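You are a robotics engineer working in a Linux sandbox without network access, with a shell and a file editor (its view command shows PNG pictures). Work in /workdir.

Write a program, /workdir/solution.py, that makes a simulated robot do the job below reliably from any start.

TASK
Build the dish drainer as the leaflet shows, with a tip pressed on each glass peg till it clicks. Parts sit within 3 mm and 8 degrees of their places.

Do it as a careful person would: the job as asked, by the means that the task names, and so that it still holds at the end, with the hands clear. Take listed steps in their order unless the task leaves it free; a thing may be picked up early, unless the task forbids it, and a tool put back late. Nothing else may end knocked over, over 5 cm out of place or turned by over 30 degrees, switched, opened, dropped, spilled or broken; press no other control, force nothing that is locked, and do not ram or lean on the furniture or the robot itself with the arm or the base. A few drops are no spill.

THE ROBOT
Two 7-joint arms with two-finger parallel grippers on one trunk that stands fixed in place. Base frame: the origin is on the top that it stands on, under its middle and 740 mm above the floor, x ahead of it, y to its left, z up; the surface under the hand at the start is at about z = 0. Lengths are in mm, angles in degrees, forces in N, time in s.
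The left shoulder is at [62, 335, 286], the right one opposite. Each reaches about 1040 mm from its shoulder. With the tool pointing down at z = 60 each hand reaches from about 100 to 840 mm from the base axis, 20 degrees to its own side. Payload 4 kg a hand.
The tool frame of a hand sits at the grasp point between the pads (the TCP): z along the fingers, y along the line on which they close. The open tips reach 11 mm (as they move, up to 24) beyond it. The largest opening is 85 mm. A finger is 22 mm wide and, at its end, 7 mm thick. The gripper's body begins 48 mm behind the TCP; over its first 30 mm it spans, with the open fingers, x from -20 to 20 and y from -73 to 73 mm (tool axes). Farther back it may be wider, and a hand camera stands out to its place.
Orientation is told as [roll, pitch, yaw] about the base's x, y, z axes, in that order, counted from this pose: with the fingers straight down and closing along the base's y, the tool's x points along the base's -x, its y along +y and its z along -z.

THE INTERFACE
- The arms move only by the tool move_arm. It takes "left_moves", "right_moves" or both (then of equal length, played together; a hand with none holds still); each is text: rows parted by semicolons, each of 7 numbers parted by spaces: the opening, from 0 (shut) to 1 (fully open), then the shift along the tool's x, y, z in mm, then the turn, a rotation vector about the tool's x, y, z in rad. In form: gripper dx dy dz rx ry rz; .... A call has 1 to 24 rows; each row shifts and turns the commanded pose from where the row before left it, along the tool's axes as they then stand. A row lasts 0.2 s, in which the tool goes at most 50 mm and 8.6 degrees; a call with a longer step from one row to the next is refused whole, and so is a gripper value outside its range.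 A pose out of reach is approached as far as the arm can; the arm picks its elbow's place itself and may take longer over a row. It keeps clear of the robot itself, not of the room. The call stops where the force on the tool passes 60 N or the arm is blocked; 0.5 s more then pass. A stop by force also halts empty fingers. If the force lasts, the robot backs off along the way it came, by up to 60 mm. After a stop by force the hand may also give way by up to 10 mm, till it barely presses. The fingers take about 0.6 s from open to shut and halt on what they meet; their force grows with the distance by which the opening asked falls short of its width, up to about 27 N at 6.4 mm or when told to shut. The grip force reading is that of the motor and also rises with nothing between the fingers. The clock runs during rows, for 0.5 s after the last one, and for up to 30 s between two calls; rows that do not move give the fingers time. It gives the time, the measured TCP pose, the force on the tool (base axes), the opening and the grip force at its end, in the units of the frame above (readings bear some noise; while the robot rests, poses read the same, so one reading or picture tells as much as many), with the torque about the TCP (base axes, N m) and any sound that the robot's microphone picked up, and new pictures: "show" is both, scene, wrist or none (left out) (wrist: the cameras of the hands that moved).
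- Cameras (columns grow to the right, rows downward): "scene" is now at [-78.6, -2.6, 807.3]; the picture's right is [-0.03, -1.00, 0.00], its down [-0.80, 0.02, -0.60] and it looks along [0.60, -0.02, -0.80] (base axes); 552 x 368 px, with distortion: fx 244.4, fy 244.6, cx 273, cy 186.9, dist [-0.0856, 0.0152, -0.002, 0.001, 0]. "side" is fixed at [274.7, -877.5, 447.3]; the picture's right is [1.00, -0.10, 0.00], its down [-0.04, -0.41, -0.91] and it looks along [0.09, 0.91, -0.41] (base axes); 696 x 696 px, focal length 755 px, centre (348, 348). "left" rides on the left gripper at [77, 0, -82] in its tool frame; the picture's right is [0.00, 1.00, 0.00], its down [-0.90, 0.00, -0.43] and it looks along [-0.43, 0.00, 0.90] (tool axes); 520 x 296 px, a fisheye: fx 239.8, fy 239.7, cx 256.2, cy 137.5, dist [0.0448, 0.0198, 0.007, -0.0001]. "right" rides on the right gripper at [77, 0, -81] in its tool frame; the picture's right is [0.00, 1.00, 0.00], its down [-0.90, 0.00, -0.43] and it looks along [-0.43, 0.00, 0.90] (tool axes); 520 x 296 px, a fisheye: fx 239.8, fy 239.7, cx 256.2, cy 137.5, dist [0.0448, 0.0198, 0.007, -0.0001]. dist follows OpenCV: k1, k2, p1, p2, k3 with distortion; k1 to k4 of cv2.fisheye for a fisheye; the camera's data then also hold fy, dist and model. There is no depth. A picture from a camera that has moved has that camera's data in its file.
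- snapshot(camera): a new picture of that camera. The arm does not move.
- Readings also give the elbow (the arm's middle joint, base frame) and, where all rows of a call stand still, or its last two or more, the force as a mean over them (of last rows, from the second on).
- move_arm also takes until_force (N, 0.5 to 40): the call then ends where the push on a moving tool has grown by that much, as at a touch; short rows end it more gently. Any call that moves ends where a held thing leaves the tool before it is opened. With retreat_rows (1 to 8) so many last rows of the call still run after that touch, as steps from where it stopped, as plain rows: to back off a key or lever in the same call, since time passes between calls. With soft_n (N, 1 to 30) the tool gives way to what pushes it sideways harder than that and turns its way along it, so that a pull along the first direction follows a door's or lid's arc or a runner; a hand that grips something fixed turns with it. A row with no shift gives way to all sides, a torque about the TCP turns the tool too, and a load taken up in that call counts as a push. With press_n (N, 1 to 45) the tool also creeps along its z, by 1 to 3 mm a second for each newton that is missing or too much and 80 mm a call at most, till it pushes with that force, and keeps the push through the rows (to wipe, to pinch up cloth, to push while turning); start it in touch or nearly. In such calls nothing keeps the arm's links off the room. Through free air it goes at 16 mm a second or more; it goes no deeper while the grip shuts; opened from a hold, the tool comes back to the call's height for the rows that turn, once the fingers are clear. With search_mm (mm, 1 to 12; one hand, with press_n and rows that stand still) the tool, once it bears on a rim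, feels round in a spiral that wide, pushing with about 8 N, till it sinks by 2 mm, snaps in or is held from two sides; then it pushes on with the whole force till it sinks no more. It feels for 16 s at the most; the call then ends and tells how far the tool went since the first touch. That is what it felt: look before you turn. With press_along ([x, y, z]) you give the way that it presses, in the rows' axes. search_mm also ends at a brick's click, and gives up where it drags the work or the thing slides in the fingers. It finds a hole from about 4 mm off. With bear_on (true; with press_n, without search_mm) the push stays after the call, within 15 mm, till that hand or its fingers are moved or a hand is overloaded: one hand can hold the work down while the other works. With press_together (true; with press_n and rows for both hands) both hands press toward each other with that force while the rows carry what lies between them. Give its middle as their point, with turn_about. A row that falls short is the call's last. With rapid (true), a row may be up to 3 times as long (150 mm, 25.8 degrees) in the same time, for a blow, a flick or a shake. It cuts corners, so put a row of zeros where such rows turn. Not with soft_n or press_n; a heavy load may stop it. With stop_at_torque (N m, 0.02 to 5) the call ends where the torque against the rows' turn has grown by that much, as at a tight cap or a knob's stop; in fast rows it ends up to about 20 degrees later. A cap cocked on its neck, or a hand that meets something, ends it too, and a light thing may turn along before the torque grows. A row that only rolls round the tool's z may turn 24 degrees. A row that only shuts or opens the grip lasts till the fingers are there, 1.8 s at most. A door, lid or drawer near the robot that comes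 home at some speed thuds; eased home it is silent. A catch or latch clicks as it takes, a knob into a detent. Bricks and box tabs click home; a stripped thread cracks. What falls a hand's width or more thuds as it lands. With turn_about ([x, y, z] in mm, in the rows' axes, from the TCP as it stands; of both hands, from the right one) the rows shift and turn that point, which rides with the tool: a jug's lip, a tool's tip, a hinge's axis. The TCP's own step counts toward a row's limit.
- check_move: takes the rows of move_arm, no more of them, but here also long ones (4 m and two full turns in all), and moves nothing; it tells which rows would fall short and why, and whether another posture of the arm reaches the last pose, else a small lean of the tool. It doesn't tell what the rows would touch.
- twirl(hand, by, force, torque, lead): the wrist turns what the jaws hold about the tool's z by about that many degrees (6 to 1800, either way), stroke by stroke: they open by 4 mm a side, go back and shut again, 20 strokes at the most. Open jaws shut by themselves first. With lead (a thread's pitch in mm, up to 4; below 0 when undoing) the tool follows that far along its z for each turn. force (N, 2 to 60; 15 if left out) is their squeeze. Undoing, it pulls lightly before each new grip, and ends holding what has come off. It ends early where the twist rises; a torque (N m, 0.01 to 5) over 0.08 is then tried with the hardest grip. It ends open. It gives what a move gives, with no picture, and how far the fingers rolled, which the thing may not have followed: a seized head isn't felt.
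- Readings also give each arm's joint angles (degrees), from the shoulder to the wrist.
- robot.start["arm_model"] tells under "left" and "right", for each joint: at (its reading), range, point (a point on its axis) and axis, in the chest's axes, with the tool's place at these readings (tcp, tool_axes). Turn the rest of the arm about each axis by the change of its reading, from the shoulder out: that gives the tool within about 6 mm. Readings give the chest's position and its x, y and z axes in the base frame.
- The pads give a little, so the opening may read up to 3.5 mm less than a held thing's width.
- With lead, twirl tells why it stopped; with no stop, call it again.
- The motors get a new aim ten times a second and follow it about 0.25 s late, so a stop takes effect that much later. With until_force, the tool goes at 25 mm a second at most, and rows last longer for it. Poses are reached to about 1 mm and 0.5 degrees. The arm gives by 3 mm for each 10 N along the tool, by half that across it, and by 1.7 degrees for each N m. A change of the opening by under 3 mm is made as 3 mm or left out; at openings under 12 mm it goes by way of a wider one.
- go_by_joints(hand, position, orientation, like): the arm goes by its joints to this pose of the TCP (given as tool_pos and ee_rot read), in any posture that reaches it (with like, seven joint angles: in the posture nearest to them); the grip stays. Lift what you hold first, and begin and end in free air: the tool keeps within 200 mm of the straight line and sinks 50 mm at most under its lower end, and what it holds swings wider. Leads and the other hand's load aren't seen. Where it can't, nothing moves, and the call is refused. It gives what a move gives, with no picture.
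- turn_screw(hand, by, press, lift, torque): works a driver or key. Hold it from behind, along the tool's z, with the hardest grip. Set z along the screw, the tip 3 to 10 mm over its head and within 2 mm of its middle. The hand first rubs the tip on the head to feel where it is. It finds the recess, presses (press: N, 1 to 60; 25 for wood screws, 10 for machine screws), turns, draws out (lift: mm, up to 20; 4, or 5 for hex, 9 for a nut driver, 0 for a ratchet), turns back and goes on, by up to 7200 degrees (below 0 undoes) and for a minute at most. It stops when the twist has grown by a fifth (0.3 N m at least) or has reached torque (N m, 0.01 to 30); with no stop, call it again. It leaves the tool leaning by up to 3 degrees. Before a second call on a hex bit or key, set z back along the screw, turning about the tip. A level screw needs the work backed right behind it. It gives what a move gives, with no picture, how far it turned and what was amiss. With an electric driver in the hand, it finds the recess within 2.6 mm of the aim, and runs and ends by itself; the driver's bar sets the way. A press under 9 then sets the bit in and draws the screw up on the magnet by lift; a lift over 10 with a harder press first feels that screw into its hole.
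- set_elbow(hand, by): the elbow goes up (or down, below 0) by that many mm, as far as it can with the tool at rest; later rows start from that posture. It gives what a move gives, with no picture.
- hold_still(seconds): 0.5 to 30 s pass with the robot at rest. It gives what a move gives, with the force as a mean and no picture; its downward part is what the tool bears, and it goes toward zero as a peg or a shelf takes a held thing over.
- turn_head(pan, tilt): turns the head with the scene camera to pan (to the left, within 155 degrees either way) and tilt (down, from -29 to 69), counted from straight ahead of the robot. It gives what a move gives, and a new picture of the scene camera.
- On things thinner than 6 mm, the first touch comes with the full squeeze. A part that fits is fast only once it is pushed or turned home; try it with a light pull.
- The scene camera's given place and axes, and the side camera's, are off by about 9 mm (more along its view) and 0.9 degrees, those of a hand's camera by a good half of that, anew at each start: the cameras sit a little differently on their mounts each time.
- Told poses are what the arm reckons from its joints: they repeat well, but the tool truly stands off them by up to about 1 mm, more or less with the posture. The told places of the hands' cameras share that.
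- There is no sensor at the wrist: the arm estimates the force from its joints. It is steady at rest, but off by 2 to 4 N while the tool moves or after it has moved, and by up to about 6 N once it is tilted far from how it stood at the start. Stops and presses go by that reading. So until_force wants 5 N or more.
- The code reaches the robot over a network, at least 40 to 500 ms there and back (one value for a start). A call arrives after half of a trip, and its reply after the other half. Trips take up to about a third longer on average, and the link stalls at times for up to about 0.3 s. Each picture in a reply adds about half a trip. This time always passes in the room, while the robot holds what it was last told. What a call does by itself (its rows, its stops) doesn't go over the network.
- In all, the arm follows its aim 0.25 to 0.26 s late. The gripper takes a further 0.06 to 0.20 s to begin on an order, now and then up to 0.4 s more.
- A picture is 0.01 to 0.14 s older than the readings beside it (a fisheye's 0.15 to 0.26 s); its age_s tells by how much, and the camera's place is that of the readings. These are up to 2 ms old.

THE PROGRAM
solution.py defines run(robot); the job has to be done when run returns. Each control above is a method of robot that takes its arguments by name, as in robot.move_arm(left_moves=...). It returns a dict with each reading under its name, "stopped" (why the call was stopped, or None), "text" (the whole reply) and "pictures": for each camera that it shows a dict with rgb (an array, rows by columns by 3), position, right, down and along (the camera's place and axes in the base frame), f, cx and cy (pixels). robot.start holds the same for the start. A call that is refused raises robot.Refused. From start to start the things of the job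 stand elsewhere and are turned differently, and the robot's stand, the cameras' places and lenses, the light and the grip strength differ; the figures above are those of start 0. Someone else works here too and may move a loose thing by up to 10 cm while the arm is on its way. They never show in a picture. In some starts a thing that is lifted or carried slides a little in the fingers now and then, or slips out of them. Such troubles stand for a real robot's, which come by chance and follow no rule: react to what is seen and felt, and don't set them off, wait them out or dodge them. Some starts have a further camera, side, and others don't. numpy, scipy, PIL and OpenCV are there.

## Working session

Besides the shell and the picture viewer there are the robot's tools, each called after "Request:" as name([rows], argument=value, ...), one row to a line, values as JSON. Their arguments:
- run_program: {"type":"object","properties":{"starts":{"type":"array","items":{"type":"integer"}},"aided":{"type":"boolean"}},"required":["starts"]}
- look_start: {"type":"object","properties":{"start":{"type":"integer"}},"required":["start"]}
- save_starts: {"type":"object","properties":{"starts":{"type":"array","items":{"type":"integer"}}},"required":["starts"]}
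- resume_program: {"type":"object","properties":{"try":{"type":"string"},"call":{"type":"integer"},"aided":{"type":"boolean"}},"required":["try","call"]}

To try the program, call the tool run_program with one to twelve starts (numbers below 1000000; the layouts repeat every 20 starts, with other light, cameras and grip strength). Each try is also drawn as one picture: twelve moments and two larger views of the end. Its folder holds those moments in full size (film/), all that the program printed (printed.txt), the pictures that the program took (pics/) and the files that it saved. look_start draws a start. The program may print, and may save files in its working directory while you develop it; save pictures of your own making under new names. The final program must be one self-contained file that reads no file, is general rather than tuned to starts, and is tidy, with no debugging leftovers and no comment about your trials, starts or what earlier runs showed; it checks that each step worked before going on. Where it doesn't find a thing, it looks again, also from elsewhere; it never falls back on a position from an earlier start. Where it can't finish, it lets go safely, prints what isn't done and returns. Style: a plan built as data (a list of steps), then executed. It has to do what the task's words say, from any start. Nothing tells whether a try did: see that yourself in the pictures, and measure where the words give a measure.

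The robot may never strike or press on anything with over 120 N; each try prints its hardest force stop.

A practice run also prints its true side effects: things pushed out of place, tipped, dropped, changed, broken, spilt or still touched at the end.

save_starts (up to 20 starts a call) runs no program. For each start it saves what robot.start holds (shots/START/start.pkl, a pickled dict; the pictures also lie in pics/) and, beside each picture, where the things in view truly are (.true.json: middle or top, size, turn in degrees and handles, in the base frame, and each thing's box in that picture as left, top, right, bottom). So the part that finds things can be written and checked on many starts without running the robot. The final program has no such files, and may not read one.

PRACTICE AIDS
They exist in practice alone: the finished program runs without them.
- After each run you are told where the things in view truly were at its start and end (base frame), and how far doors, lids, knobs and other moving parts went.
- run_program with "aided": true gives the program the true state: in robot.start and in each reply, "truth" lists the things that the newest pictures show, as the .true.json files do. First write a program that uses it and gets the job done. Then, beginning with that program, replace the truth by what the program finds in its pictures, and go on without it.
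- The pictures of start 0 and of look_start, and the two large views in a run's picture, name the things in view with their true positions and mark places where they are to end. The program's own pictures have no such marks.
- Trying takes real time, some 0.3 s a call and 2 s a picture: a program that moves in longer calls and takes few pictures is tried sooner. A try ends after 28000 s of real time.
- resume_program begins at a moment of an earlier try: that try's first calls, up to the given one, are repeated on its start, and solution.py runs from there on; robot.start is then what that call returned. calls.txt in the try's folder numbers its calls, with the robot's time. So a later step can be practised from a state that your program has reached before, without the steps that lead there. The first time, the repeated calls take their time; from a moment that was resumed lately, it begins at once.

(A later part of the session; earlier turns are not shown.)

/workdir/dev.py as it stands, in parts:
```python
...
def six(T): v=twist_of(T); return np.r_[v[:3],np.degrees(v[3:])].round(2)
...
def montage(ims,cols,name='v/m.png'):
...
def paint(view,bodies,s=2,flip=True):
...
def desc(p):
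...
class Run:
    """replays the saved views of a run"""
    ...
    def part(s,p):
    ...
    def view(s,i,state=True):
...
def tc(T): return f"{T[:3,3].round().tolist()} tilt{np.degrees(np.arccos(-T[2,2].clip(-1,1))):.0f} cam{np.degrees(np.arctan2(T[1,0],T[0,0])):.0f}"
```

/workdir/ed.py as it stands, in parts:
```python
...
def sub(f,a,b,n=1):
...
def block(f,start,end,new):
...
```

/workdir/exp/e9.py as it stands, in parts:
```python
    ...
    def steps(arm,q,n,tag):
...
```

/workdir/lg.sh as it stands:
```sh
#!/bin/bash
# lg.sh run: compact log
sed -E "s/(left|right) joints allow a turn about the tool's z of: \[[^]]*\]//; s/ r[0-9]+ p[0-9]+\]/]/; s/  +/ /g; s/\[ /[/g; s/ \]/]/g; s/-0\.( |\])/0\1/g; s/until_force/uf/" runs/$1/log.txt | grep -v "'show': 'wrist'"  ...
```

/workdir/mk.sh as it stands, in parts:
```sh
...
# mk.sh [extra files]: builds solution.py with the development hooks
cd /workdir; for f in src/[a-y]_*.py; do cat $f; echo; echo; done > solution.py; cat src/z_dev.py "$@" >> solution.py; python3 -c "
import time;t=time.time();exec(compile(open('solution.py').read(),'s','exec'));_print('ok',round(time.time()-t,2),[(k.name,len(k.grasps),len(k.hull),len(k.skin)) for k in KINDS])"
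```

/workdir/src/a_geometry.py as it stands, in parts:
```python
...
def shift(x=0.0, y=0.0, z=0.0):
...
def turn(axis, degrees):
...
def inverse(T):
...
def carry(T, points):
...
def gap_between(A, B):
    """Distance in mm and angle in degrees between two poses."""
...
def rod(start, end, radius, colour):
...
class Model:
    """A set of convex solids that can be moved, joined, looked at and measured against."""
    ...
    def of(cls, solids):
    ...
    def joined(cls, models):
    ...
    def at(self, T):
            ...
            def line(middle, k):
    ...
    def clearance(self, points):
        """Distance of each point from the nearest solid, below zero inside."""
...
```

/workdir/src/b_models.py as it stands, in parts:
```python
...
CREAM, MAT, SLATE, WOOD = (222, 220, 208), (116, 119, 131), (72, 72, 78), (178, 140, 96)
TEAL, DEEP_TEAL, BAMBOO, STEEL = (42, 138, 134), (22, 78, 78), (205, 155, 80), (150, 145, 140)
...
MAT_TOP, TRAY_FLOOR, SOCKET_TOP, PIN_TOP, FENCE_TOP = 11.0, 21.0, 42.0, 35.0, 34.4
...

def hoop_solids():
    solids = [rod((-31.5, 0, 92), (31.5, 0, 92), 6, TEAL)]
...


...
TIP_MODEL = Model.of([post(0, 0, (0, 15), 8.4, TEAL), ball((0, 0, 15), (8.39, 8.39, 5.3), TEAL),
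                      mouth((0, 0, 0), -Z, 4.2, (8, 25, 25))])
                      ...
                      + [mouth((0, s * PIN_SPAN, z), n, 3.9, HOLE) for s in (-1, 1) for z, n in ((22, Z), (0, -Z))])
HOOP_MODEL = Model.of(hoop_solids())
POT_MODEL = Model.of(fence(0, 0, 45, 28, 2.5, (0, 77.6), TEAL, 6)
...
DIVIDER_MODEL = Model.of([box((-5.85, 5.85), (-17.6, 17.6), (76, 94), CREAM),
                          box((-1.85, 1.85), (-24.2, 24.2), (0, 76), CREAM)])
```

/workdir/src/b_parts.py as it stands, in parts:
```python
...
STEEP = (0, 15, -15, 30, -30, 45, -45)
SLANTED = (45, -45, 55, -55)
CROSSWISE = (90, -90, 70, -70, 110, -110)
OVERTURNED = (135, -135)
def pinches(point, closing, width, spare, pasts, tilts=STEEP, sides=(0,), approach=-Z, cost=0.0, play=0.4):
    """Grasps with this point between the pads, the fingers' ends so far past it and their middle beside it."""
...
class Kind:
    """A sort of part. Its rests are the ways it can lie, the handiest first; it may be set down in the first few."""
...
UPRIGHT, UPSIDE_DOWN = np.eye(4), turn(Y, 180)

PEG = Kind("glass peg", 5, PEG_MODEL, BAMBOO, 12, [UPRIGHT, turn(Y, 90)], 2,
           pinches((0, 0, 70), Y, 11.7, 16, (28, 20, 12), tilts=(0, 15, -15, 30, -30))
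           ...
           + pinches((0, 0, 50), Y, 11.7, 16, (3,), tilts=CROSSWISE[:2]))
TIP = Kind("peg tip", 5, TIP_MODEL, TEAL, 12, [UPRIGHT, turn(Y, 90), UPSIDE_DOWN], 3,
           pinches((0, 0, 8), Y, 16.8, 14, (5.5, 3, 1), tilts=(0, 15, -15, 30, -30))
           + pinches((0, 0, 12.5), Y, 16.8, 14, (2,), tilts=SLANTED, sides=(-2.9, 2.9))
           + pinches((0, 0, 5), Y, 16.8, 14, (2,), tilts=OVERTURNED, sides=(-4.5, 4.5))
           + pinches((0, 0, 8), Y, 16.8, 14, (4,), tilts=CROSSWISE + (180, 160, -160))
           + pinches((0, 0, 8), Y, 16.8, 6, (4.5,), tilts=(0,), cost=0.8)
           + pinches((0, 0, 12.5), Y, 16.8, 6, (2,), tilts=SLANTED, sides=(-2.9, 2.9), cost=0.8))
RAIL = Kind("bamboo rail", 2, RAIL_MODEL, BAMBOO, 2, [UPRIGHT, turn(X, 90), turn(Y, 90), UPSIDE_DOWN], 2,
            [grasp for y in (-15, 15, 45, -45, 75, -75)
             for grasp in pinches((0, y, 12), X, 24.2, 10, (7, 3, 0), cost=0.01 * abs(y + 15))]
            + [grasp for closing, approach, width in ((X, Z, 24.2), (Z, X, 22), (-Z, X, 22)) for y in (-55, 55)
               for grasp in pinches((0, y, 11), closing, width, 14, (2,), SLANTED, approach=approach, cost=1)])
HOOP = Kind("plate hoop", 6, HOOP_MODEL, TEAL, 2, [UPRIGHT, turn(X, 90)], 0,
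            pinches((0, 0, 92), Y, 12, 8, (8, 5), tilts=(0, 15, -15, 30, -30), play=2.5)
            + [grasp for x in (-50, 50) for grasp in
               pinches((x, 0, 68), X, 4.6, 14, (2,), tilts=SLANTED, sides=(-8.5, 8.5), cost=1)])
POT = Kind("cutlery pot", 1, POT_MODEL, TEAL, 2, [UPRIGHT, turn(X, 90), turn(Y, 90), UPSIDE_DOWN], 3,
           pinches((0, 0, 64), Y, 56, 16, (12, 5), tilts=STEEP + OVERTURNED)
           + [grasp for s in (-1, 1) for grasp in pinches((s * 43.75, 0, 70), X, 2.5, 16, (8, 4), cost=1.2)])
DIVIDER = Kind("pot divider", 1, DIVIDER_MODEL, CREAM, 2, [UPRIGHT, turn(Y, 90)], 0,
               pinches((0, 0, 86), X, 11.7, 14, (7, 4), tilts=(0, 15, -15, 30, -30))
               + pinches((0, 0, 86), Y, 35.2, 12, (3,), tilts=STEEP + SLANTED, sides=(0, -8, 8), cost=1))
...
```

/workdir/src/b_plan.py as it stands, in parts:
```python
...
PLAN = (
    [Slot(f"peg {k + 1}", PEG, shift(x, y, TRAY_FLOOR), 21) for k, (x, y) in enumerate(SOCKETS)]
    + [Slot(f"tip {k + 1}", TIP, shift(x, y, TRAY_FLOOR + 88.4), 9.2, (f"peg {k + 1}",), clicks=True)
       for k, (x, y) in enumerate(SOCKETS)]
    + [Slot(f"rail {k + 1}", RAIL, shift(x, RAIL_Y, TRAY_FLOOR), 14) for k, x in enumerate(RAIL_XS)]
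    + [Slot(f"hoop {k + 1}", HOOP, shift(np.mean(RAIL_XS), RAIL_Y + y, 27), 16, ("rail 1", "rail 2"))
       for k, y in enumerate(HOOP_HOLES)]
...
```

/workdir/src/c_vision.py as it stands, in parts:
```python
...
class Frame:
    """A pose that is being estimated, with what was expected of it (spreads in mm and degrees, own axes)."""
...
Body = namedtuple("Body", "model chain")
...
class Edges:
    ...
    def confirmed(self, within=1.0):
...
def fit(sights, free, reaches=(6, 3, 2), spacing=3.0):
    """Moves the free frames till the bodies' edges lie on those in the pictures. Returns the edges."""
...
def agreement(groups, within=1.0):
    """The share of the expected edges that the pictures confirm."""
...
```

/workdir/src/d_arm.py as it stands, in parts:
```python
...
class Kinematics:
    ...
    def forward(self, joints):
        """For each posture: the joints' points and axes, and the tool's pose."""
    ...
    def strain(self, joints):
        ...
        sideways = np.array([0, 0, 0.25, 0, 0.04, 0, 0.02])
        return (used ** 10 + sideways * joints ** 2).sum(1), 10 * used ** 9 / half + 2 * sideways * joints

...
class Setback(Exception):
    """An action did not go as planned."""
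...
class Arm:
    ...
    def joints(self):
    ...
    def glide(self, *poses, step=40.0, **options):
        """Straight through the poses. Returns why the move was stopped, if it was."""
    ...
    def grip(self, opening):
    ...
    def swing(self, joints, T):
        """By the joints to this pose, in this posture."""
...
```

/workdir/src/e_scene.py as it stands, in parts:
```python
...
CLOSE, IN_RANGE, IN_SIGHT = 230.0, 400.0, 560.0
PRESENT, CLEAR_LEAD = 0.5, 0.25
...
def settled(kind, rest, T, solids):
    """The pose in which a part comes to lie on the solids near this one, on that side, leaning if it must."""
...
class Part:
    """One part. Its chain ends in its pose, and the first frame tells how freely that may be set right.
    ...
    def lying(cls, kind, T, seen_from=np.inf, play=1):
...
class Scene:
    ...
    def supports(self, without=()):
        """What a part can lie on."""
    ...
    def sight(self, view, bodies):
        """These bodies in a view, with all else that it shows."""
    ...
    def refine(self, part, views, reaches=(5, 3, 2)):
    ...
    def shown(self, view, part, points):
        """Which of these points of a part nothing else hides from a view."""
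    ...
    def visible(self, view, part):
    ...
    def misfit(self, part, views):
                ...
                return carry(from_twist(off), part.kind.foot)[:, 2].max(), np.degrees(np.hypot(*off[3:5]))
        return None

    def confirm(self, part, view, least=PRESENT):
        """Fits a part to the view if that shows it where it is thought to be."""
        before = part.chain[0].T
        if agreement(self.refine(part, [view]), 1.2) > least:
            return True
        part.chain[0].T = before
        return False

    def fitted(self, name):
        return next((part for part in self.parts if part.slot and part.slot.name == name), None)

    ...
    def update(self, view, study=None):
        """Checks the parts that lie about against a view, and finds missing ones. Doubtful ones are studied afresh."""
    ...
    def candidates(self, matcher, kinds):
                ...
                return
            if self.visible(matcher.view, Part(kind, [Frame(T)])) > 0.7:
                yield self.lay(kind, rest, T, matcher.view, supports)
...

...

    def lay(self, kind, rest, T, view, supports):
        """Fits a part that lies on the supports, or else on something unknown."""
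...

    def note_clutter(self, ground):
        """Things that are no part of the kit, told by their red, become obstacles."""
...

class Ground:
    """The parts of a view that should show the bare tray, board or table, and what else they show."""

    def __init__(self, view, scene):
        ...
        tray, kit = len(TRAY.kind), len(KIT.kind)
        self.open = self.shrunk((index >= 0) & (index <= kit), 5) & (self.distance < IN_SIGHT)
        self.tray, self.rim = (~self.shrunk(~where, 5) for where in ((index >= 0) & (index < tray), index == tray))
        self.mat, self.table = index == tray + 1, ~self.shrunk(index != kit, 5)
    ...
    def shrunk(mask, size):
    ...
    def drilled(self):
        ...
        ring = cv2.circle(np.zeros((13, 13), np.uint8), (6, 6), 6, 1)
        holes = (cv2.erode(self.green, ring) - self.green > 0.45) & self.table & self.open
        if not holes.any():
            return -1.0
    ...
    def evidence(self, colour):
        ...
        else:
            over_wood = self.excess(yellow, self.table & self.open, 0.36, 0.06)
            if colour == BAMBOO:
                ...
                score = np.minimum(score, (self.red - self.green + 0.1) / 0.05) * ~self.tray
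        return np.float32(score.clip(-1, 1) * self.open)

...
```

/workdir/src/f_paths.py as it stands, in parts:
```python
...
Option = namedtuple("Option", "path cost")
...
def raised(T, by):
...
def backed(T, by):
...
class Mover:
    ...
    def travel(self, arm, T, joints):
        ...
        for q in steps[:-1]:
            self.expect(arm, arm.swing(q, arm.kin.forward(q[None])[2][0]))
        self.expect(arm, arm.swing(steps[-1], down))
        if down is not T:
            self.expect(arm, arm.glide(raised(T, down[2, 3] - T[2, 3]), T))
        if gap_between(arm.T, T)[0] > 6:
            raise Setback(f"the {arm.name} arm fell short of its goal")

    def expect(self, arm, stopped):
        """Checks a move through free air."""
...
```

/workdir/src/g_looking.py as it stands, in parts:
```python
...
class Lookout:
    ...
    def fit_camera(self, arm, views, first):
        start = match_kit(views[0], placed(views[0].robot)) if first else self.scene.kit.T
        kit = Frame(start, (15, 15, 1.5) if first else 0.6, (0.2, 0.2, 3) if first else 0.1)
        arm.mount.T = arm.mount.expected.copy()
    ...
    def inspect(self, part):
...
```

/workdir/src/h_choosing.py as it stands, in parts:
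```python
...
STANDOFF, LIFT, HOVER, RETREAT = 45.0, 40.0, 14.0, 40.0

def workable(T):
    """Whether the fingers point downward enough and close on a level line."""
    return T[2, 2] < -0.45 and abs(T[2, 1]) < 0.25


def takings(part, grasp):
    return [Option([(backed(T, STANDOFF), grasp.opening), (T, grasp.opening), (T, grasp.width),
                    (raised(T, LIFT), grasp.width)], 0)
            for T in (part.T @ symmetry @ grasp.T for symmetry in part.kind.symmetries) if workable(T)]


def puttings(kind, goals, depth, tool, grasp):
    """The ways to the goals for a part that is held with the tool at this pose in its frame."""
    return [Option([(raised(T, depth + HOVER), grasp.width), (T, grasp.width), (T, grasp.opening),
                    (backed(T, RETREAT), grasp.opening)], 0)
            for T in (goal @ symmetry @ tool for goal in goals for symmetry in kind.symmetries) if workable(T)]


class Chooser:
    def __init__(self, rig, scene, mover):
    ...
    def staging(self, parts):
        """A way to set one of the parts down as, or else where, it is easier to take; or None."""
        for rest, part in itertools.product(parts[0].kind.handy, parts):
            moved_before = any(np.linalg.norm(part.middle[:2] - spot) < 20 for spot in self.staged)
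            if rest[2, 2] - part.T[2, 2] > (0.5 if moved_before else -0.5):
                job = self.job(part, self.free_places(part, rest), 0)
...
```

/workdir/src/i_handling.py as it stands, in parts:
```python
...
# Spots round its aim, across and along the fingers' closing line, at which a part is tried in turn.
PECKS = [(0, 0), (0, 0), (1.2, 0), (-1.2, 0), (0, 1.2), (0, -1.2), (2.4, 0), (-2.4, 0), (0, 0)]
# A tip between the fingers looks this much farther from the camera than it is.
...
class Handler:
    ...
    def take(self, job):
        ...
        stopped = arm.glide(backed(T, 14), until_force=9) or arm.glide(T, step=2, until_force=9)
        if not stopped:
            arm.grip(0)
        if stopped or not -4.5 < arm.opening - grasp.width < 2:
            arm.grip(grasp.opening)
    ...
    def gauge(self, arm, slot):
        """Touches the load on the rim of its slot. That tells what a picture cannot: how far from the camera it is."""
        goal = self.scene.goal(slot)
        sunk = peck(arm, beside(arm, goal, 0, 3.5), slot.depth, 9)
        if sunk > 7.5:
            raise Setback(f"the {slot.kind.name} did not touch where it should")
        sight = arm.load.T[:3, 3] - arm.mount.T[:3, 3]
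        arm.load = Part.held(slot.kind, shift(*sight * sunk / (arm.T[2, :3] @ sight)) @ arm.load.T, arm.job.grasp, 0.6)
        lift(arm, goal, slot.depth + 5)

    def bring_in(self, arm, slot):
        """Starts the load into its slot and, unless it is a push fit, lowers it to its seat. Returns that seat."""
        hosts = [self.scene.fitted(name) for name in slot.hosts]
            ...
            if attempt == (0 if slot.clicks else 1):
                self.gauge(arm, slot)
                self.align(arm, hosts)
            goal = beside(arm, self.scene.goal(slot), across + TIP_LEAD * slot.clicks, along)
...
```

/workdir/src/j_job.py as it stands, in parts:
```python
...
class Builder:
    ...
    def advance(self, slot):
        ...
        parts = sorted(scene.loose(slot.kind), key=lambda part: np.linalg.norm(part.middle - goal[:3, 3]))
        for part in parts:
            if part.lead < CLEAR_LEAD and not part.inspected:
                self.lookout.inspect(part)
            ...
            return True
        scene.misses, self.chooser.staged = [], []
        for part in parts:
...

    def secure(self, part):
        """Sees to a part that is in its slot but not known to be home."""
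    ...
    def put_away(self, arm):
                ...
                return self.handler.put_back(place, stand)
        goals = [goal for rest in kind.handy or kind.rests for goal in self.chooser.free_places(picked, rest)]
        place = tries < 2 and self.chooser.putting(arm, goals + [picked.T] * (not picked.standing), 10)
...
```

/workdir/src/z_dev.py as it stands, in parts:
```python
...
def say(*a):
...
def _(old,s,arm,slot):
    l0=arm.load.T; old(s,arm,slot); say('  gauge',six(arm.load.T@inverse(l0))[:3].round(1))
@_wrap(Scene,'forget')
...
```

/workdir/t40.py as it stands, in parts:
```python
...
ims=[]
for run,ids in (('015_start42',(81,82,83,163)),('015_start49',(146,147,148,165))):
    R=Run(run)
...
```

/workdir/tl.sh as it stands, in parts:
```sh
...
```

```bash
cd /workdir && ./lg.sh 015_start41 150 | sed -n '/===== tip 5/,/===== rail 1/p' | grep -vE " mv |align|! move" | head -48; grep -B3 -A1 -E "slipped" runs/015_start46/log.txt runs/015_start49/log.txt | cut -c1-190
```

```text
[594s c269] ===== tip 5
[596s c270] job 0.0s tip[190.8, -90.1, 8.5] tilt90 yaw-173 d230 L0.36 None
[596s c270] job 3.0s tip[190.8, -90.1, 8.5] tilt90 yaw-173 d230 L0.36 None
[596s c270] job 3.3s tip[190.8, -90.1, 8.5] tilt90 yaw-173 d230 L0.36 left g24 cost1.84 pick tilt0 cam-173 place tilt0 cam-90
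[608s c274] view 52 (3.1s) -tip[190.7, -89.9, 8.4] tilt90 yaw-172 d167 L0.36; +tip[191.4, -89.8, 6.9] tilt88 yaw-172 d167 L0.46;
[618s c278] taken w 14.0 load [0.7 0. -0.1 0. -0.2 0.]
[618s c278] SET_DOWN [356. 5. 50.]
[644s c292] view 54 (1.6s) -tip[354.4, 1.1, 30.2] tilt90 yaw88 d192 L0.00; +tip[354.4, 1.1, 29.5] tilt90 yaw-92 d193 L0.24;
[653s c296] view 55 (4.0s) -tip[354.9, 1.7, 29.5] tilt90 yaw-91 d192 L0.24; +tip[355.5, 2.4, 28.5] tilt88 yaw-93 d192 L0.28;
[658s c297] job 0.0s tip[355.5, 2.4, 28.5] tilt88 yaw-93 d192 L0.28 None
[658s c297] job 0.7s tip[355.5, 2.4, 28.5] tilt88 yaw-93 d192 L0.28 None
[658s c297] PRINT tip 5: no hand gets at a peg tip
[670s c302] view 56 (2.1s)
[673s c303] job 0.0s tip[353.3, 1.2, 28.6] tilt91 yaw-91 d193 L0.47 None
[673s c303] job 0.5s tip[353.3, 1.2, 28.6] tilt91 yaw-91 d193 L0.47 None
[673s c303] job 1.6s tip[353.3, 1.2, 28.6] tilt91 yaw-91 d193 L0.47 left g24 cost1.82 pick tilt1 cam-91 place tilt0 cam-90
[686s c308] view 57 (3.0s) -tip[354.5, 2.3, 28.2] tilt86 yaw-92 d168 L0.47; +tip[354.5, 2.2, 28.3] tilt86 yaw-92 d166 L0.39;
[696s c312] taken w 13.6 load [0.2 0. 0.4 0. 0.1 0.]
[696s c312] SET_DOWN [356. -25. 49.]
[719s c326] view 59 (1.5s) -tip[355.6, -29.3, 29.6] tilt90 yaw89 d191 L0.00; +tip[355.6, -28.3, 28.7] tilt86 yaw-91 d192 L0.11;
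[728s c330] view 60 (2.7s)
[732s c331] job 0.0s tip[355.3, -29.0, 27.1] tilt91 yaw-91 d194 L0.39 None
[732s c331] job 0.1s tip[355.3, -29.0, 27.1] tilt91 yaw-91 d194 L0.39 None
[732s c331] PRINT tip 5: no hand gets at a peg tip
[742s c336] view 61 (5.4s)
[766s c344] view 62 (4.5s) -tip[355.8, -28.7, 28.8] tilt89 yaw-89 d191 L0.25; +tip[355.7, -28.8, 28.6] tilt89 yaw-89 d191 L0.41;
[772s c345] job 0.1s tip[355.7, -28.8, 28.6] tilt89 yaw-89 d191 L0.41 None
[772s c345] job 0.6s tip[355.7, -28.8, 28.6] tilt89 yaw-89 d191 L0.41 None
[772s c345] job 1.4s tip[355.7, -28.8, 28.6] tilt89 yaw-89 d191 L0.41 right g25 cost1.74 pick tilt1 cam91 place tilt0 cam90
[783s c350] view 63 (1.7s)
[791s c354] taken w 14.0 load [-0.4 0. 0.2 0. 0. 0.]
[791s c354] SET_DOWN [356. 5. 50.]
[816s c368] FORGET tip[355.5, 3.0, 30.0] tilt90 yaw-90 dinf L0.00
[816s c368] view 65 (3.2s) -tip[355.5, 3.0, 30.0] tilt90 yaw-90 dinf L0.00; +tip[348.0, 4.6, 29.5] tilt90 yaw-90 d190 L0.21;
[833s c375] view 66 (4.1s) -tip[348.7, 4.6, 29.6] tilt90 yaw-90 d194 L0.21; +tip[348.6, 5.2, 28.5] tilt87 yaw-90 d194 L0.38;
[838s c376] job 0.0s tip[348.6, 5.2, 28.5] tilt87 yaw-90 d194 L0.38 None
[838s c376] job 0.6s tip[348.6, 5.2, 28.5] tilt87 yaw-90 d194 L0.38 None
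[838s c376] PRINT tip 5: no hand gets at a peg tip
[847s c381] view 67 (4.1s) -tip[349.7, 5.3, 28.3] tilt91 yaw-88 d193 L0.00; +tip[348.3, 4.1, 30.2] tilt76 yaw-103 d191 L0.10;
[860s c385] view 68 (3.0s)
[864s c386] job 0.0s tip[348.0, 4.5, 29.4] tilt92 yaw-91 d191 L0.52 None
[864s c386] job 0.6s tip[348.0, 4.5, 29.4] tilt92 yaw-91 d191 L0.52 None
[864s c386] job 2.4s tip[348.0, 4.5, 29.4] tilt92 yaw-91 d191 L0.52 left g24 cost1.83 pick tilt3 cam-91 place tilt0 cam-90
[878s c391] view 69 (5.2s) -tip[348.5, 4.9, 29.3] tilt87 yaw-90 d168 L0.52; +tip[348.5, 4.7, 29.6] tilt90 yaw-90 d168 L0.39;
[889s c395] taken w 14.0 load [0.3 0. -0.1 0. 0 0.]
[889s c395] SET_DOWN [356. -25. 49.]
[920s c411] FORGET tip[355.5, -26.6, 29.8] tilt90 yaw90 dinf L0.00
[920s c411] view 71 (9.7s) -tip[355.5, -26.6, 29.8] tilt90 yaw90 dinf L0.00; +tip[361.7, -28.6, 27.4] tilt90 yaw-91 d195 L0.13;
runs/015_start46/log.txt-[636s c256 r2107 p137]   view 50 (4.0s)
runs/015_start46/log.txt-[648s c260 r2130 p137]   taken w 13.9 load [-0.4  0.   0.2  0.   0.   0. ]
runs/015_start46/log.txt-[648s c260 r2130 p137]   SET_DOWN [328. 102.  50.]
runs/015_start46/log.txt:[652s c262 r2147 p137] PRINT tip 4: the peg tip slipped out of the left hand
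runs/015_start46/log.txt-[661s c266 r2178 p141]   view 51 (3.1s) +tip[300.1, 116.2, 29.6] tilt90 yaw4 d273 L0.02;
--
runs/015_start49/log.txt-[1411s c571 r4388 p294] job 0.9s rail[317.0, 418.0, 21.7] tilt0 yaw10 d201 L0.28 left g6 cost2.61 pick tilt0 cam-80 place tilt0 cam-90
runs/015_start49/log.txt-[1433s c578 r4426 p299]   view 101 (6.0s)
runs/015_start49/log.txt-[1447s c582 r4461 p299]     ! move_arm stopped in row 5 (left hand): the held thing left the tool; the commanded pose is now the measured one
runs/015_start49/log.txt:[1447s c582 r4461 p299] PRINT rail 2: the bamboo rail slipped out of the left hand
runs/015_start49/log.txt-[1472s c591 r4512 p310]   view 104 (7.4s) +rail[318.3, 420.9, 22.1] tilt1 yaw10 d245 L0.20;
--
runs/015_start49/log.txt-[1488s c595 r4536 p312] job 0.9s rail[318.2, 421.4, 21.9] tilt0 yaw10 d259 L0.71 left g22 cost2.21 pick tilt0 cam-80 place tilt0 cam-90
runs/015_start49/log.txt-[1500s c600 r4561 p317]   view 106 (7.4s) -rail[318.3, 421.3, 22.4] tilt0 yaw10 d153 L0.71; +rail[318.3, 421.3, 22.4] tilt0 yaw10 d154 L0.34;
runs/015_start49/log.txt-[1513s c604 r4590 p317]     ! move_arm stopped in row 5 (left hand): the held thing left the tool; the commanded pose is now the measured one
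runs/015_start49/log.txt:[1513s c604 r4590 p317] PRINT rail 2: the bamboo rail slipped out of the left hand
runs/015_start49/log.txt-[1525s c609 r4620 p324]   view 107 (8.2s) +rail[321.5, 397.5, 39.9] tilt92 yaw-170 d226 L0.10;
--
runs/015_start49/log.txt-[2006s c810 r5675 p390]   taken w 12.1 load [0.  0.1 0.1 0.  0.  0. ]
runs/015_start49/log.txt-[2008s c811 r5678 p390]     mv 3 {} foot [   3.4 -232.3   97.7    0.4    0.3    1. ] F [ 1.  -1.1 -0.9] w 12.1
runs/015_start49/log.txt-[2010s c812 r5684 p390]     ! go_by_joints heard: thud stopped (left hand): the held thing left the tool; the commanded pose is now the measured one
runs/015_start49/log.txt:[2010s c812 r5684 p390] PRINT divider: the pot divider slipped out of the left hand
runs/015_start49/log.txt-[2182s c861 r5947 p446]   view 164 (1.3s) +divider[398.3, -162.8, 15.5] tilt87 yaw-98 d416 L-0.08;
```

```bash
cd /workdir && cat t36.py
```

```text
from dev import *
f=lambda T:f"tilt{np.degrees(np.arccos(-T[2,2].clip(-1,1))):.0f} cam{np.degrees(np.arctan2(T[1,0],T[0,0])):.0f}"
print(len(TIP.grasps))
for run,i in [('012_start20',30),('012_start34',30),('012_start36',30),('012_start30',30),('012_start33',30),('012_start23',30),('012_start31',30)]:
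    try: R=Run(run); v=R.view(i)
    except Exception as e: print(run,e); continue
    sc=R.scene; R.arm.load=None; ch=Chooser(R.rig,sc,R.mover)
    s=[s for s in PLAN if s.name=='tip 1'][0]
    for p in sc.loose(TIP):
        for step in range(3):
            t=time.time(); j=ch.job(p,[sc.goal(s)],s.depth,steep=True)
            if j: print(run,desc(p),'DIRECT',j.pick.arm.name,f(j.pick.path[1][0]),f'{time.time()-t:.1f}s'); break
            j=ch.staging([p])
            if not j: print(run,desc(p),'NONE'); break
            G=j.place.path[1][0]@inverse(j.grasp.T); q=Part.lying(TIP,G)
            print(run,desc(p),'STAGE',j.pick.arm.name,f(j.pick.path[1][0]),f(j.place.path[1][0]),'->',desc(q),f'{time.time()-t:.1f}s')
            sc.parts.remove(p); sc.parts.append(q); p=q
        sc.parts.remove(p)
```

```bash
cd /workdir && cat > e16.py <<'EOF'
from ed import *
# plan
sub('b_plan.py','RAIL_Y + y, 27), 16,','RAIL_Y + y, TRAY_FLOOR), 22,')
# kit tilt
sub('g_looking.py','(0.2, 0.2, 3) if first','(0.07, 0.07, 3) if first')
# parts
block('b_parts.py','TIP = Kind(','RAIL = Kind(','''TIP = Kind("peg tip", 5, TIP_MODEL, TEAL, 12, [UPRIGHT, turn(Y, 90), UPSIDE_DOWN], 3,
           pinches((0, 0, 8), Y, 16.8, 14, (5.5, 3, 1), tilts=(0, 15, -15, 30, -30))
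           + pinches((0, 0, 12.5), Y, 16.8, 14, (2, 0.5), tilts=SLANTED, sides=(-2.9, 2.9))
           + pinches((0, 0, 5), Y, 16.8, 14, (2,), tilts=OVERTURNED, sides=(-4.5, 4.5))
           + pinches((0, 0, 8), Y, 16.8, 14, (4,), tilts=CROSSWISE + (180, 160, -160))
           + pinches((0, 0, 8), Y, 16.8, 7, (4,), tilts=(0, 15, -15, 90, -90, 180), sides=(0, -5, 5), cost=0.8)
           + pinches((0, 0, 12.5), Y, 16.8, 7, (1.5,), tilts=SLANTED[:2], sides=(-2.9, 2.9), cost=0.8)
           + [grasp for closing in (Z, -Z)
              for grasp in pinches((0, 0, 10.1), closing, 20.3, 8, (5,), (0,), (0, -5, 5), approach=X, cost=2.2)])
''')
block('b_parts.py','HOOP = Kind(','POT = Kind(','''HOOP = Kind("plate hoop", 6, HOOP_MODEL, TEAL, 2, [turn(X, 90), turn(X, 55), UPRIGHT], 1,
            pinches((0, 0, 92), Y, 12, 8, (8, 5), tilts=(0, -15, -30), play=2.5)
            + pinches((0, 0, 92), Y, 12, 8, (8,), tilts=(15, 30), cost=1, play=2.5)
            + [grasp for x, z in itertools.product((-50, 50), (68, 45)) for grasp in
               pinches((x, 0, z), X, 4.6, 14, (1,), tilts=SLANTED, sides=(-9, 9, -4, 4), cost=2 - z / 68, play=2)]
            + [grasp for lean in (20, -20, 45, -45, 70, -70, 90, -90, 110, -110) for grasp in
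               pinches((0, 0, 92), carry(turn(X, lean), Y), 12, 10, (4,), tilts=(0, 20, -20),
                       approach=carry(turn(X, lean), -Z), cost=1, play=2.5)])
''')
block('b_parts.py','DIVIDER = Kind(','KINDS =','''DIVIDER = Kind("pot divider", 1, DIVIDER_MODEL, CREAM, 2, [turn(Y, 90), turn(X, 90), UPRIGHT], 2,
               pinches((0, 0, 86), X, 11.7, 14, (7, 4), tilts=STEEP + SLANTED[2:])
               + pinches((0, 0, 86), Y, 35.2, 12, (3, 1), tilts=STEEP + SLANTED[2:], sides=(0, -8, 8), cost=1)
               + pinches((0, 0, 40), Y, 48.4, 12, (1,), tilts=CROSSWISE[:2], cost=1)
               + pinches((0, 0, 40), X, 3.7, 14, (5,), tilts=CROSSWISE[:2], cost=1))
''')
# choosing
block('h_choosing.py','def workable(','class Chooser','''def workable(T):
    """Whether the fingers point downward enough and close on a fairly level line."""
    return T[2, 2] < -0.45 and abs(T[2, 1]) < 0.45


def takings(part, grasp):
    return [Option([(backed(T, STANDOFF), grasp.opening), (T, grasp.opening), (T, grasp.width),
                    (raised(T, LIFT), grasp.width)], 3 * abs(T[2, 1]))
            for T in (part.T @ symmetry @ grasp.T for symmetry in part.kind.symmetries) if workable(T)]


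def puttings(kind, goals, depth, tool, grasp):
    """The ways to the goals for a part that is held with the tool at this pose in its frame."""
    return [Option([(raised(T, depth + HOVER), grasp.width), (T, grasp.width), (T, grasp.opening),
                    (backed(T, RETREAT), grasp.opening)], 3 * abs(T[2, 1]))
            for T in (goal @ symmetry @ tool for goal in goals for symmetry in kind.symmetries) if workable(T)]


''')
sub('h_choosing.py','''            if rest[2, 2] - part.T[2, 2] > (0.5 if moved_before else -0.5):''','''            if not moved_before or rest[2, 2] > part.T[2, 2] + 0.5:''')
# arm
sub('d_arm.py','''        return (used ** 10 + sideways * joints ** 2).sum(1), 10 * used ** 9 / half + 2 * sideways * joints''',
'''        bent_back = 0.4 * (1 - joints[:, 5] / 0.4).clip(0, 1)
        return (used ** 10 + sideways * joints ** 2).sum(1) + bent_back, 10 * used ** 9 / half + 2 * sideways * joints''')
sub('f_paths.py','''            self.expect(arm, arm.swing(q, arm.kin.forward(q[None])[2][0]))
        self.expect(arm, arm.swing(steps[-1], down))
''','''            self.swing(arm, q, arm.kin.forward(q[None])[2][0])
        self.swing(arm, steps[-1], down)
''')
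sub('f_paths.py','''    def expect(self, arm, stopped):''','''    def swing(self, arm, joints, T):
        """By the joints to a pose; if the robot refuses that, by rows along the same way."""
        try:
            stopped = arm.swing(joints, T)
        except Setback:
            stopped = arm.glide(*arm.kin.forward(np.linspace(arm.joints, joints, 7)[1:-1])[2], T, until_force=20)
        self.expect(arm, stopped)

    def expect(self, arm, stopped):''')
sub('f_paths.py','''        if gap_between(arm.T, T)[0] > 6:''','''        if max(gap_between(arm.T, T)) > 6:''')
# handling
sub('i_handling.py','''        if not stopped:
            arm.grip(0)
''','''        stopped = stopped or gap_between(arm.T, T)[0] > 3
        if not stopped:
            arm.grip(0)
''')
sub('i_handling.py','(2.4, 0), (-2.4, 0), (0, 0)]','(2.4, 0), (-2.4, 0), (0, 2.4), (0, -2.4)]')
sub('j_job.py','kind.handy or kind.rests','kind.handy')
EOF
PYTHONPATH=. python3 e16.py && ./mk.sh; ./tl.sh 015_start48 "hoop 1" "hoop 2" | cut -c1-330 | head -40
```

```text
ok 2.06 [('glass peg', 25, 120, 8), ('peg tip', 72, 68, 10), ('bamboo rail', 135, 304, 88), ('plate hoop', 102, 360, 40), ('cutlery pot', 42, 1404, 70), ('pot divider', 76, 156, 23)]

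411 ===== hoop 1
412 job 0.2s hoop[415.3, 172.6, 59.8] tilt0 yaw0 d0 L1.00 right g0 cost0.56 pick tilt0 cam0 place tilt0 cam-0
416 FORGET hoop[415.3, 172.6, 59.8] tilt0 yaw0 d0 L1.00
416 view 82 (14.4s) -hoop[415.3, 172.6, 59.8] tilt0 yaw0 d0 L1.00; +hoop[394.0, 168.9, 67.0] tilt12 yaw1 d200 L0.10;
416 PRINT hoop 1: things are not as they were last seen round the plate hoop
420 FORGET hoop[394.0, 168.9, 67.0] tilt12 yaw1 d200 L0.10
420 view 83 (0.2s) -hoop[394.0, 168.9, 67.0] tilt12 yaw1 d200 L0.10; +hoop[415.0, 169.3, 59.7] tilt0 yaw0 d0 L1.00;
421 job 0.2s hoop[415.0, 169.3, 59.7] tilt0 yaw0 d0 L1.00 right g2 cost0.69 pick tilt15 cam0 place tilt15 cam-0
424 view 84 (0.1s)
428 taken L[-0.3 0. -0.2 ry-0.1] | [57.9 248.4 139.7] F-1.6 | [-0.2 0.2 29.7] F-0.8
432 align 85 L[0 -0.1 -0.5 ry0.6] ok 0.87 TRUE[-0.1 -1.2 -1.5] | uf7 [0.2 -0.4 22.5] F-1.7
434 align 86 L[-0.1 -0.2 0.2 ry-0.1] ok 0.86 TRUE[0.3 -1.5 -1.7] | uf7 [-1. -0.1 19.1] F-1.7 | uf7 [0.6 0.3 15.] F-1.8 ST F | [0.3 -0.4 20.7] F-2.1
438 align 87 L[0.1 -0.2 0.2 ry-0.3] ok 0.85 TRUE[0.1 -1.2 -1.8] | uf7 [0.2 -3.8 18.7] F-1.9 | uf7 [-0.6 -4. 6.5] F-1.2
440 PRINT hoop 1: the plate hoop did not touch where it should
444 align 88 L[0.3 0.6 0.6 ry-2.2] ok 0.64 TRUE[2. -0.2 -2.]
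446 align 89 L[0.1 0.1 -0.4 ry0.4] ok 0.77 TRUE[1.5 0.3 -1.5]
450 align 90 L[0.3 0.1 -0.5 ry-0.6] ok 0.70 TRUE[0.6 -0.1 -1.8]
452 ! move_arm ST 
453 gauge [0.4 0. -0.7]
454 align 91 L[0. 0.1 0.1 ry-0.3] ok 0.74 TRUE[0.9 0.3 -1.7]
461 job 0.1s hoop[415.3, 172.6, 59.8] tilt0 yaw0 d0 L1.00 right g2 cost0.72 pick tilt15 cam0 place tilt15 cam0
463 view 92 (0.1s)
467 taken L[0.2 0. 0 ry0.] | [60.6 247.8 140.8] F-2.3 | [-0.1 0.4 30.3] F-0.3
471 align 93 L[-1.2 -0.2 1.8 ry0.3] ok 0.81 TRUE[-0.5 0.2 -1.2] | uf7 [0.3 0.2 23.] F-0.2
473 align 94 L[0.2 -0.3 0.2 ry-0.4] ok 0.86 TRUE[-0.7 -0.4 -1.5] | uf7 [0.4 -0.1 19.1] F0.4 | uf7 [0.8 -0.5 15.2] F1.4 ST F | [0.6 -0.4 20.7] F-1.1
477 align 95 L[0.2 0 0.2 ry-0.5] ok 0.85 TRUE[0.1 -1.4 -1.8] | uf7 [1.1 -3.6 18.5] F-0.9 | uf7 [0.5 -3. 7.7] F-0.7
479 PRINT hoop 1: the plate hoop did not touch where it should
483 align 96 L[0.4 0.8 -0.2 ry-0.5] ok 0.77 TRUE[0.7 0.4 -0.9]
485 align 97 L[-0.2 -0.2 0 ry0.3] ok 0.82 TRUE[0.9 -0.3 -1.2]
492 job 0.3s hoop[415.3, 172.6, 59.8] tilt0 yaw0 d0 L1.00 right g2 cost0.71 pick tilt15 cam0 place tilt15 cam0
494 view 98 (0.1s)
498 taken L[0 0. -0.2 ry-0.1] | [59.2 249.4 141.1] F-1.7 | [-0.2 0.9 29.9] F-0.8
502 align 99 L[-0.7 -0.1 0.7 ry0.1] ok 0.80 TRUE[0.1 0.4 -1.1] | uf7 [-0.1 -0.5 22.2] F-0.2
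504 align 100 L[-0.2 0.3 0.2 ry0.1] ok 0.77 TRUE[0.3 1.3 -1.1] | uf7 [-0.4 -0.1 19.3] F0. | uf7 [-0.5 0 9.7] F-0.8 | uf9 [-0.5 0.1 -6.1] F-1.8 | [-0.4 -0.1 -6.] F-1.8
511 misfit hoop 1 [101] [-6. 0.2] 0.95
511 ===== hoop 2
```

```bash
cd /workdir && cat > e17.py <<'EOF'
from ed import *
sub('b_parts.py','[turn(X, 90), turn(X, 55), UPRIGHT], 1,','[turn(X, 90), UPRIGHT], 1,')
block('e_scene.py','    def confirm(self','    def fitted(self','''    def confirm(self, part, view, least=PRESENT):
        """Fits a part to the view if that shows it where it is thought to be. A hoop has much play in its holes."""
        before = part.chain[0].T
        for reaches in [(5, 3, 2)] + [(14, 9, 5, 3, 2)] * (part.kind is HOOP):
            if agreement(self.refine(part, [view], reaches), 1.2) > least:
                return True
            part.chain[0].T = before
        return False

''')
sub('e_scene.py','''            if self.visible(matcher.view, Part(kind, [Frame(T)])) > 0.7:''','''            if self.shown(matcher.view, Part(kind, [Frame(T)]), carry(T, kind.tinted)).mean() > 0.7:''')
block('e_scene.py','    def lay(self','    def note_clutter','''    def lay(self, kind, rest, seen, view, supports):
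        """Fits a part that lies on the supports, or else on something unknown."""
        distance, T = np.linalg.norm(carry(seen, kind.middle) - view.T[:3, 3]), seen
        for reaches in ((6, 4), (2,)):
            part = Part.lying(kind, settled(kind, rest, T, supports), distance)
            hits, T = self.refine(part, [view], reaches)[0].confirmed(), part.T
        best = 1.5 * hits.sum() - 0.35 * len(hits) + 10
        for start in () if hits.mean() > 0.8 else self.swung(seen, view, supports) if kind is HOOP else [T]:
            propped = Part.lying(kind, start, distance, play=12)
            hits = self.refine(propped, [view], (8, 5, 3, 2))[0].confirmed()
            room, score = supports.clearance(carry(propped.T, kind.hull)).min(), 1.5 * hits.sum() - 0.5 * len(hits)
            if score > best and room > (1.5 if kind is TIP else -2.5):
                part, best = propped, score
        return part

    def swung(self, T, view, supports):
        """A hoop's colour tells only where its sleeve is. These are the likeliest poses of its legs about that."""
        sleeve = Frame(T @ shift(z=HOOP_BAR), 20, (0.1, 8, 8))
        fit([self.sight(view, [Body(SLEEVE, [sleeve])])], [sleeve], (10, 6, 3, 2), 2.0)
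        poses = [sleeve.T @ turn(X, roll) @ shift(z=-HOOP_BAR) for roll in range(0, 360, 8)]
        parts = [Part.lying(HOOP, T, play=6) for T in poses if supports.clearance(carry(T, HOOP.hull)).min() > -8]
        hits = {part: self.refine(part, [view], (5,))[0].confirmed(1.5) for part in parts}
        return [part.T for part in sorted(parts, key=lambda part: len(hits[part]) - 3 * hits[part].sum())[:2]]

''')
sub('e_scene.py','''    """The parts of a view that should show the bare tray, board or table, and what else they show."""''','''    """What a view shows where it should show the bare tray, board or table, or at least nothing teal."""''')
sub('e_scene.py','''        self.open = self.shrunk((index >= 0) & (index <= kit), 5) & (self.distance < IN_SIGHT)
''','''        red, green, _ = scene.colour[np.int32(index)].transpose(2, 0, 1)
        self.open = self.shrunk((index >= 0) & (red > np.maximum(green - 10, 40)), 5) & (self.distance < IN_SIGHT)
        self.bare = self.shrunk(index <= kit, 5) & self.open
''')
sub('e_scene.py','& self.table & self.open\n','& self.table & self.bare\n')
sub('e_scene.py','self.table & self.open, 0.36','self.table & self.bare, 0.36')
sub('e_scene.py','score.clip(-1, 1) * self.open)','score.clip(-1, 1) * (self.open if colour == TEAL else self.bare))')
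block('b_models.py','def hoop_solids','PEG_MODEL','''HOOP_BAR = 92
SLEEVE = Model.of([rod((-31.5, 0, 0), (31.5, 0, 0), 6, TEAL)])
HOOP_WIRE = [(50, 0, 0), (50, 0, 80), (46.5, 0, 88.5), (38, 0, HOOP_BAR), (31.5, 0, HOOP_BAR)]
HOOP_SIDE = Model.of([rod(start, end, 2.3, STEEL) for start, end in zip(HOOP_WIRE, HOOP_WIRE[1:])])
''')
sub('b_models.py','HOOP_MODEL = Model.of(hoop_solids())','HOOP_MODEL = Model.joined([SLEEVE.at(shift(z=HOOP_BAR)), HOOP_SIDE, HOOP_SIDE.at(turn(Z, 180))])')
sub('b_parts.py','(0, 0, 92)','(0, 0, HOOP_BAR)',3)
# gauge
sub('i_handling.py','''        """Touches the load on the rim of its slot. That tells what a picture cannot: how far from the camera it is."""
        goal = self.scene.goal(slot)
        sunk = peck(arm, beside(arm, goal, 0, 3.5), slot.depth, 9)
        if sunk > 7.5:
            raise Setback(f"the {slot.kind.name} did not touch where it should")
''','''        """Touches the load on the rim of its slot. That tells what a picture cannot: how far from the camera it is.
        Returns the spot if, instead, a hoop has found its holes there."""
        goal = beside(arm, self.scene.goal(slot), 0, 3.5)
        sunk = peck(arm, goal, slot.depth, 9)
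        if sunk > 7.5 and slot.kind is HOOP:
            return goal
        if sunk > 7.5:
            raise Setback(f"the {slot.kind.name} did not touch where it should")
''')
sub('i_handling.py','''        lift(arm, goal, slot.depth + 5)

    def bring_in''','''        lift(arm, goal, slot.depth + 5)
        return None

    def bring_in''')
sub('i_handling.py','''                self.gauge(arm, slot)
''','''                goal = self.gauge(arm, slot)
                if goal is not None and self.sink(arm, goal, hosts):
                    return goal
                lift(arm, self.scene.goal(slot), slot.depth + 4.5)
''')
sub('i_handling.py','''        lift(arm, goal, slot.depth + 5)
        return None
''','''        return None
''')
sub('i_handling.py','self.scene.goal(slot), slot.depth + 4.5)','self.scene.goal(slot), slot.depth + 5)')
sub('z_dev.py',"old(s,arm,slot); say('  gauge',six(arm.load.T@inverse(l0))[:3].round(1))","r=old(s,arm,slot); say('  gauge',six(arm.load.T@inverse(l0))[:3].round(1)); return r")
block('j_job.py','''        for part in parts:
            if part.lead''','''        scene.misses, self.chooser''','''        if any(self.use([part for part in parts if part.standing == standing], slot) for standing in (False, True)):
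            return True
''')
sub('j_job.py','''    def secure(self''','''    def use(self, parts, slot):
        """Fits one of these parts, or first looks at it or lays it handier. False if no hand gets at any."""
        for part in parts:
            if part.lead < CLEAR_LEAD and not part.inspected:
                self.lookout.inspect(part)
                return True
            job = self.chooser.job(part, [self.scene.goal(slot)], slot.depth, steep=slot.clicks)
            if job:
                self.handler.take(job)
                self.check(self.handler.insert(job.place, slot), job.place.arm)
                return True
        job = parts and self.chooser.staging(parts)
        if job:
            self.handler.take(job)
            self.handler.set_down(job.place)
        return bool(job)

    def secure(self''')
EOF
PYTHONPATH=. python3 e17.py && ./mk.sh && cat > t37.py <<'EOF'
from dev import *
def test(run,views,kind):
    R=Run(run); ims=[]
    for i in views:
        v=R.view(i); sc=R.scene; sc.parts=[p for p in sc.parts if p.kind is not kind or p.standing]; before=list(sc.parts); t=time.time(); sc.hints=[]; sc.update(v)
        new=[p for p in sc.parts if p not in before]
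        tr=[(t_['centre'],t_['tilt']) for t_ in R.rig.reading.get('truth') or [] if t_['name']==kind.name and t_['tilt']>10]
        print(run,i,f'{time.time()-t:.1f}s',[desc(p) for p in new],tr,'hints',[h.spot.round().tolist() for h in sc.hints])
        for p in new:
            ch=Chooser(R.rig,sc,R.mover); s=[s for s in PLAN if s.kind is kind and not sc.fitted(s.name)][0]; t=time.time()
            j=ch.job(p,[sc.goal(s)],s.depth); w='direct'
            if not j: j=ch.staging([p]); w='stage'
            print('    ',s.name,w,j and (j.pick.arm.name,[g is j.grasp for g in kind.grasps].index(True),round(j.cost,2),tc(j.pick.path[1][0]),tc(j.place.path[1][0])),f'{time.time()-t:.1f}s')
        ims.append(paint(v,[p.body for p in new],1))
    return ims
ims=test('015_start42',[81,82,83,161,162,163],HOOP)+test('015_start49',[146,147,165],DIVIDER)
montage(ims,3)
EOF
export OMP_NUM_THREADS=1 OPENBLAS_NUM_THREADS=1; python3 t37.py
```

```text
ok 1.55 [('glass peg', 25, 120, 8), ('peg tip', 72, 68, 10), ('bamboo rail', 135, 304, 88), ('plate hoop', 102, 360, 40), ('cutlery pot', 42, 1404, 70), ('pot divider', 76, 156, 23)]
015_start42 81 12.6s [] [([353.0, 169.0, 34.0], 69)] hints [[363.0, 123.0, 30.0]]
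015_start42 82 8.9s ['hoop[353.6, 169.0, 31.3] tilt67 yaw7 d252 L0.45'] [([353.0, 169.0, 34.0], 69)] hints []
     hoop 1 direct ('right', 42, np.float64(3.29), '[313.0, 134.0, 64.0] tilt23 cam-76', '[256.0, -6.0, 102.0] tilt45 cam-90') 6.6s
015_start42 83 10.9s [] [([353.0, 169.0, 34.0], 69)] hints [[362.0, 149.0, 30.0], [335.0, 282.0, 30.0], [333.0, 216.0, 30.0]]
015_start42 161 8.3s ['hoop[354.3, 172.2, 34.9] tilt68 yaw-172 d252 L0.68'] [([353.0, 169.0, 33.0], 68)] hints []
     hoop 6 stage ('right', 65, np.float64(3.85), '[311.0, 146.0, 69.0] tilt13 cam104', '[301.0, -268.0, 41.0] tilt35 cam180') 6.2s
015_start42 162 12.2s ['hoop[353.9, 172.6, 33.9] tilt69 yaw-172 d210 L0.56'] [([353.0, 169.0, 33.0], 68)] hints []
     hoop 6 stage ('right', 65, np.float64(4.2), '[311.0, 146.0, 67.0] tilt14 cam104', '[301.0, -268.0, 41.0] tilt35 cam180') 5.6s
015_start42 163 8.2s ['hoop[354.1, 171.2, 34.4] tilt70 yaw-175 d236 L0.68'] [([353.0, 169.0, 33.0], 68)] hints []
     hoop 6 stage None 5.5s
015_start49 146 10.3s ['divider[368.9, -158.8, 35.3] tilt90 yaw77 d253 L0.57'] [([368.0, -159.0, 35.0], 90)] hints []
     divider direct ('right', 21, np.float64(3.72), '[368.0, -209.0, 52.0] tilt35 cam90', '[355.0, -19.0, 122.0] tilt55 cam-90') 0.8s
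015_start49 147 8.4s ['divider[369.0, -159.0, 35.3] tilt90 yaw85 d255 L0.48'] [([368.0, -159.0, 35.0], 90)] hints []
     divider direct ('right', 21, np.float64(3.76), '[369.0, -209.0, 52.0] tilt35 cam90', '[355.0, -19.0, 122.0] tilt55 cam-90') 0.4s
015_start49 165 0.4s [] [([368.0, -159.0, 35.0], 90)] hints [[338.0, -398.0, 30.0], [339.0, -167.0, 30.0], [388.0, -450.0, 30.0]]
```

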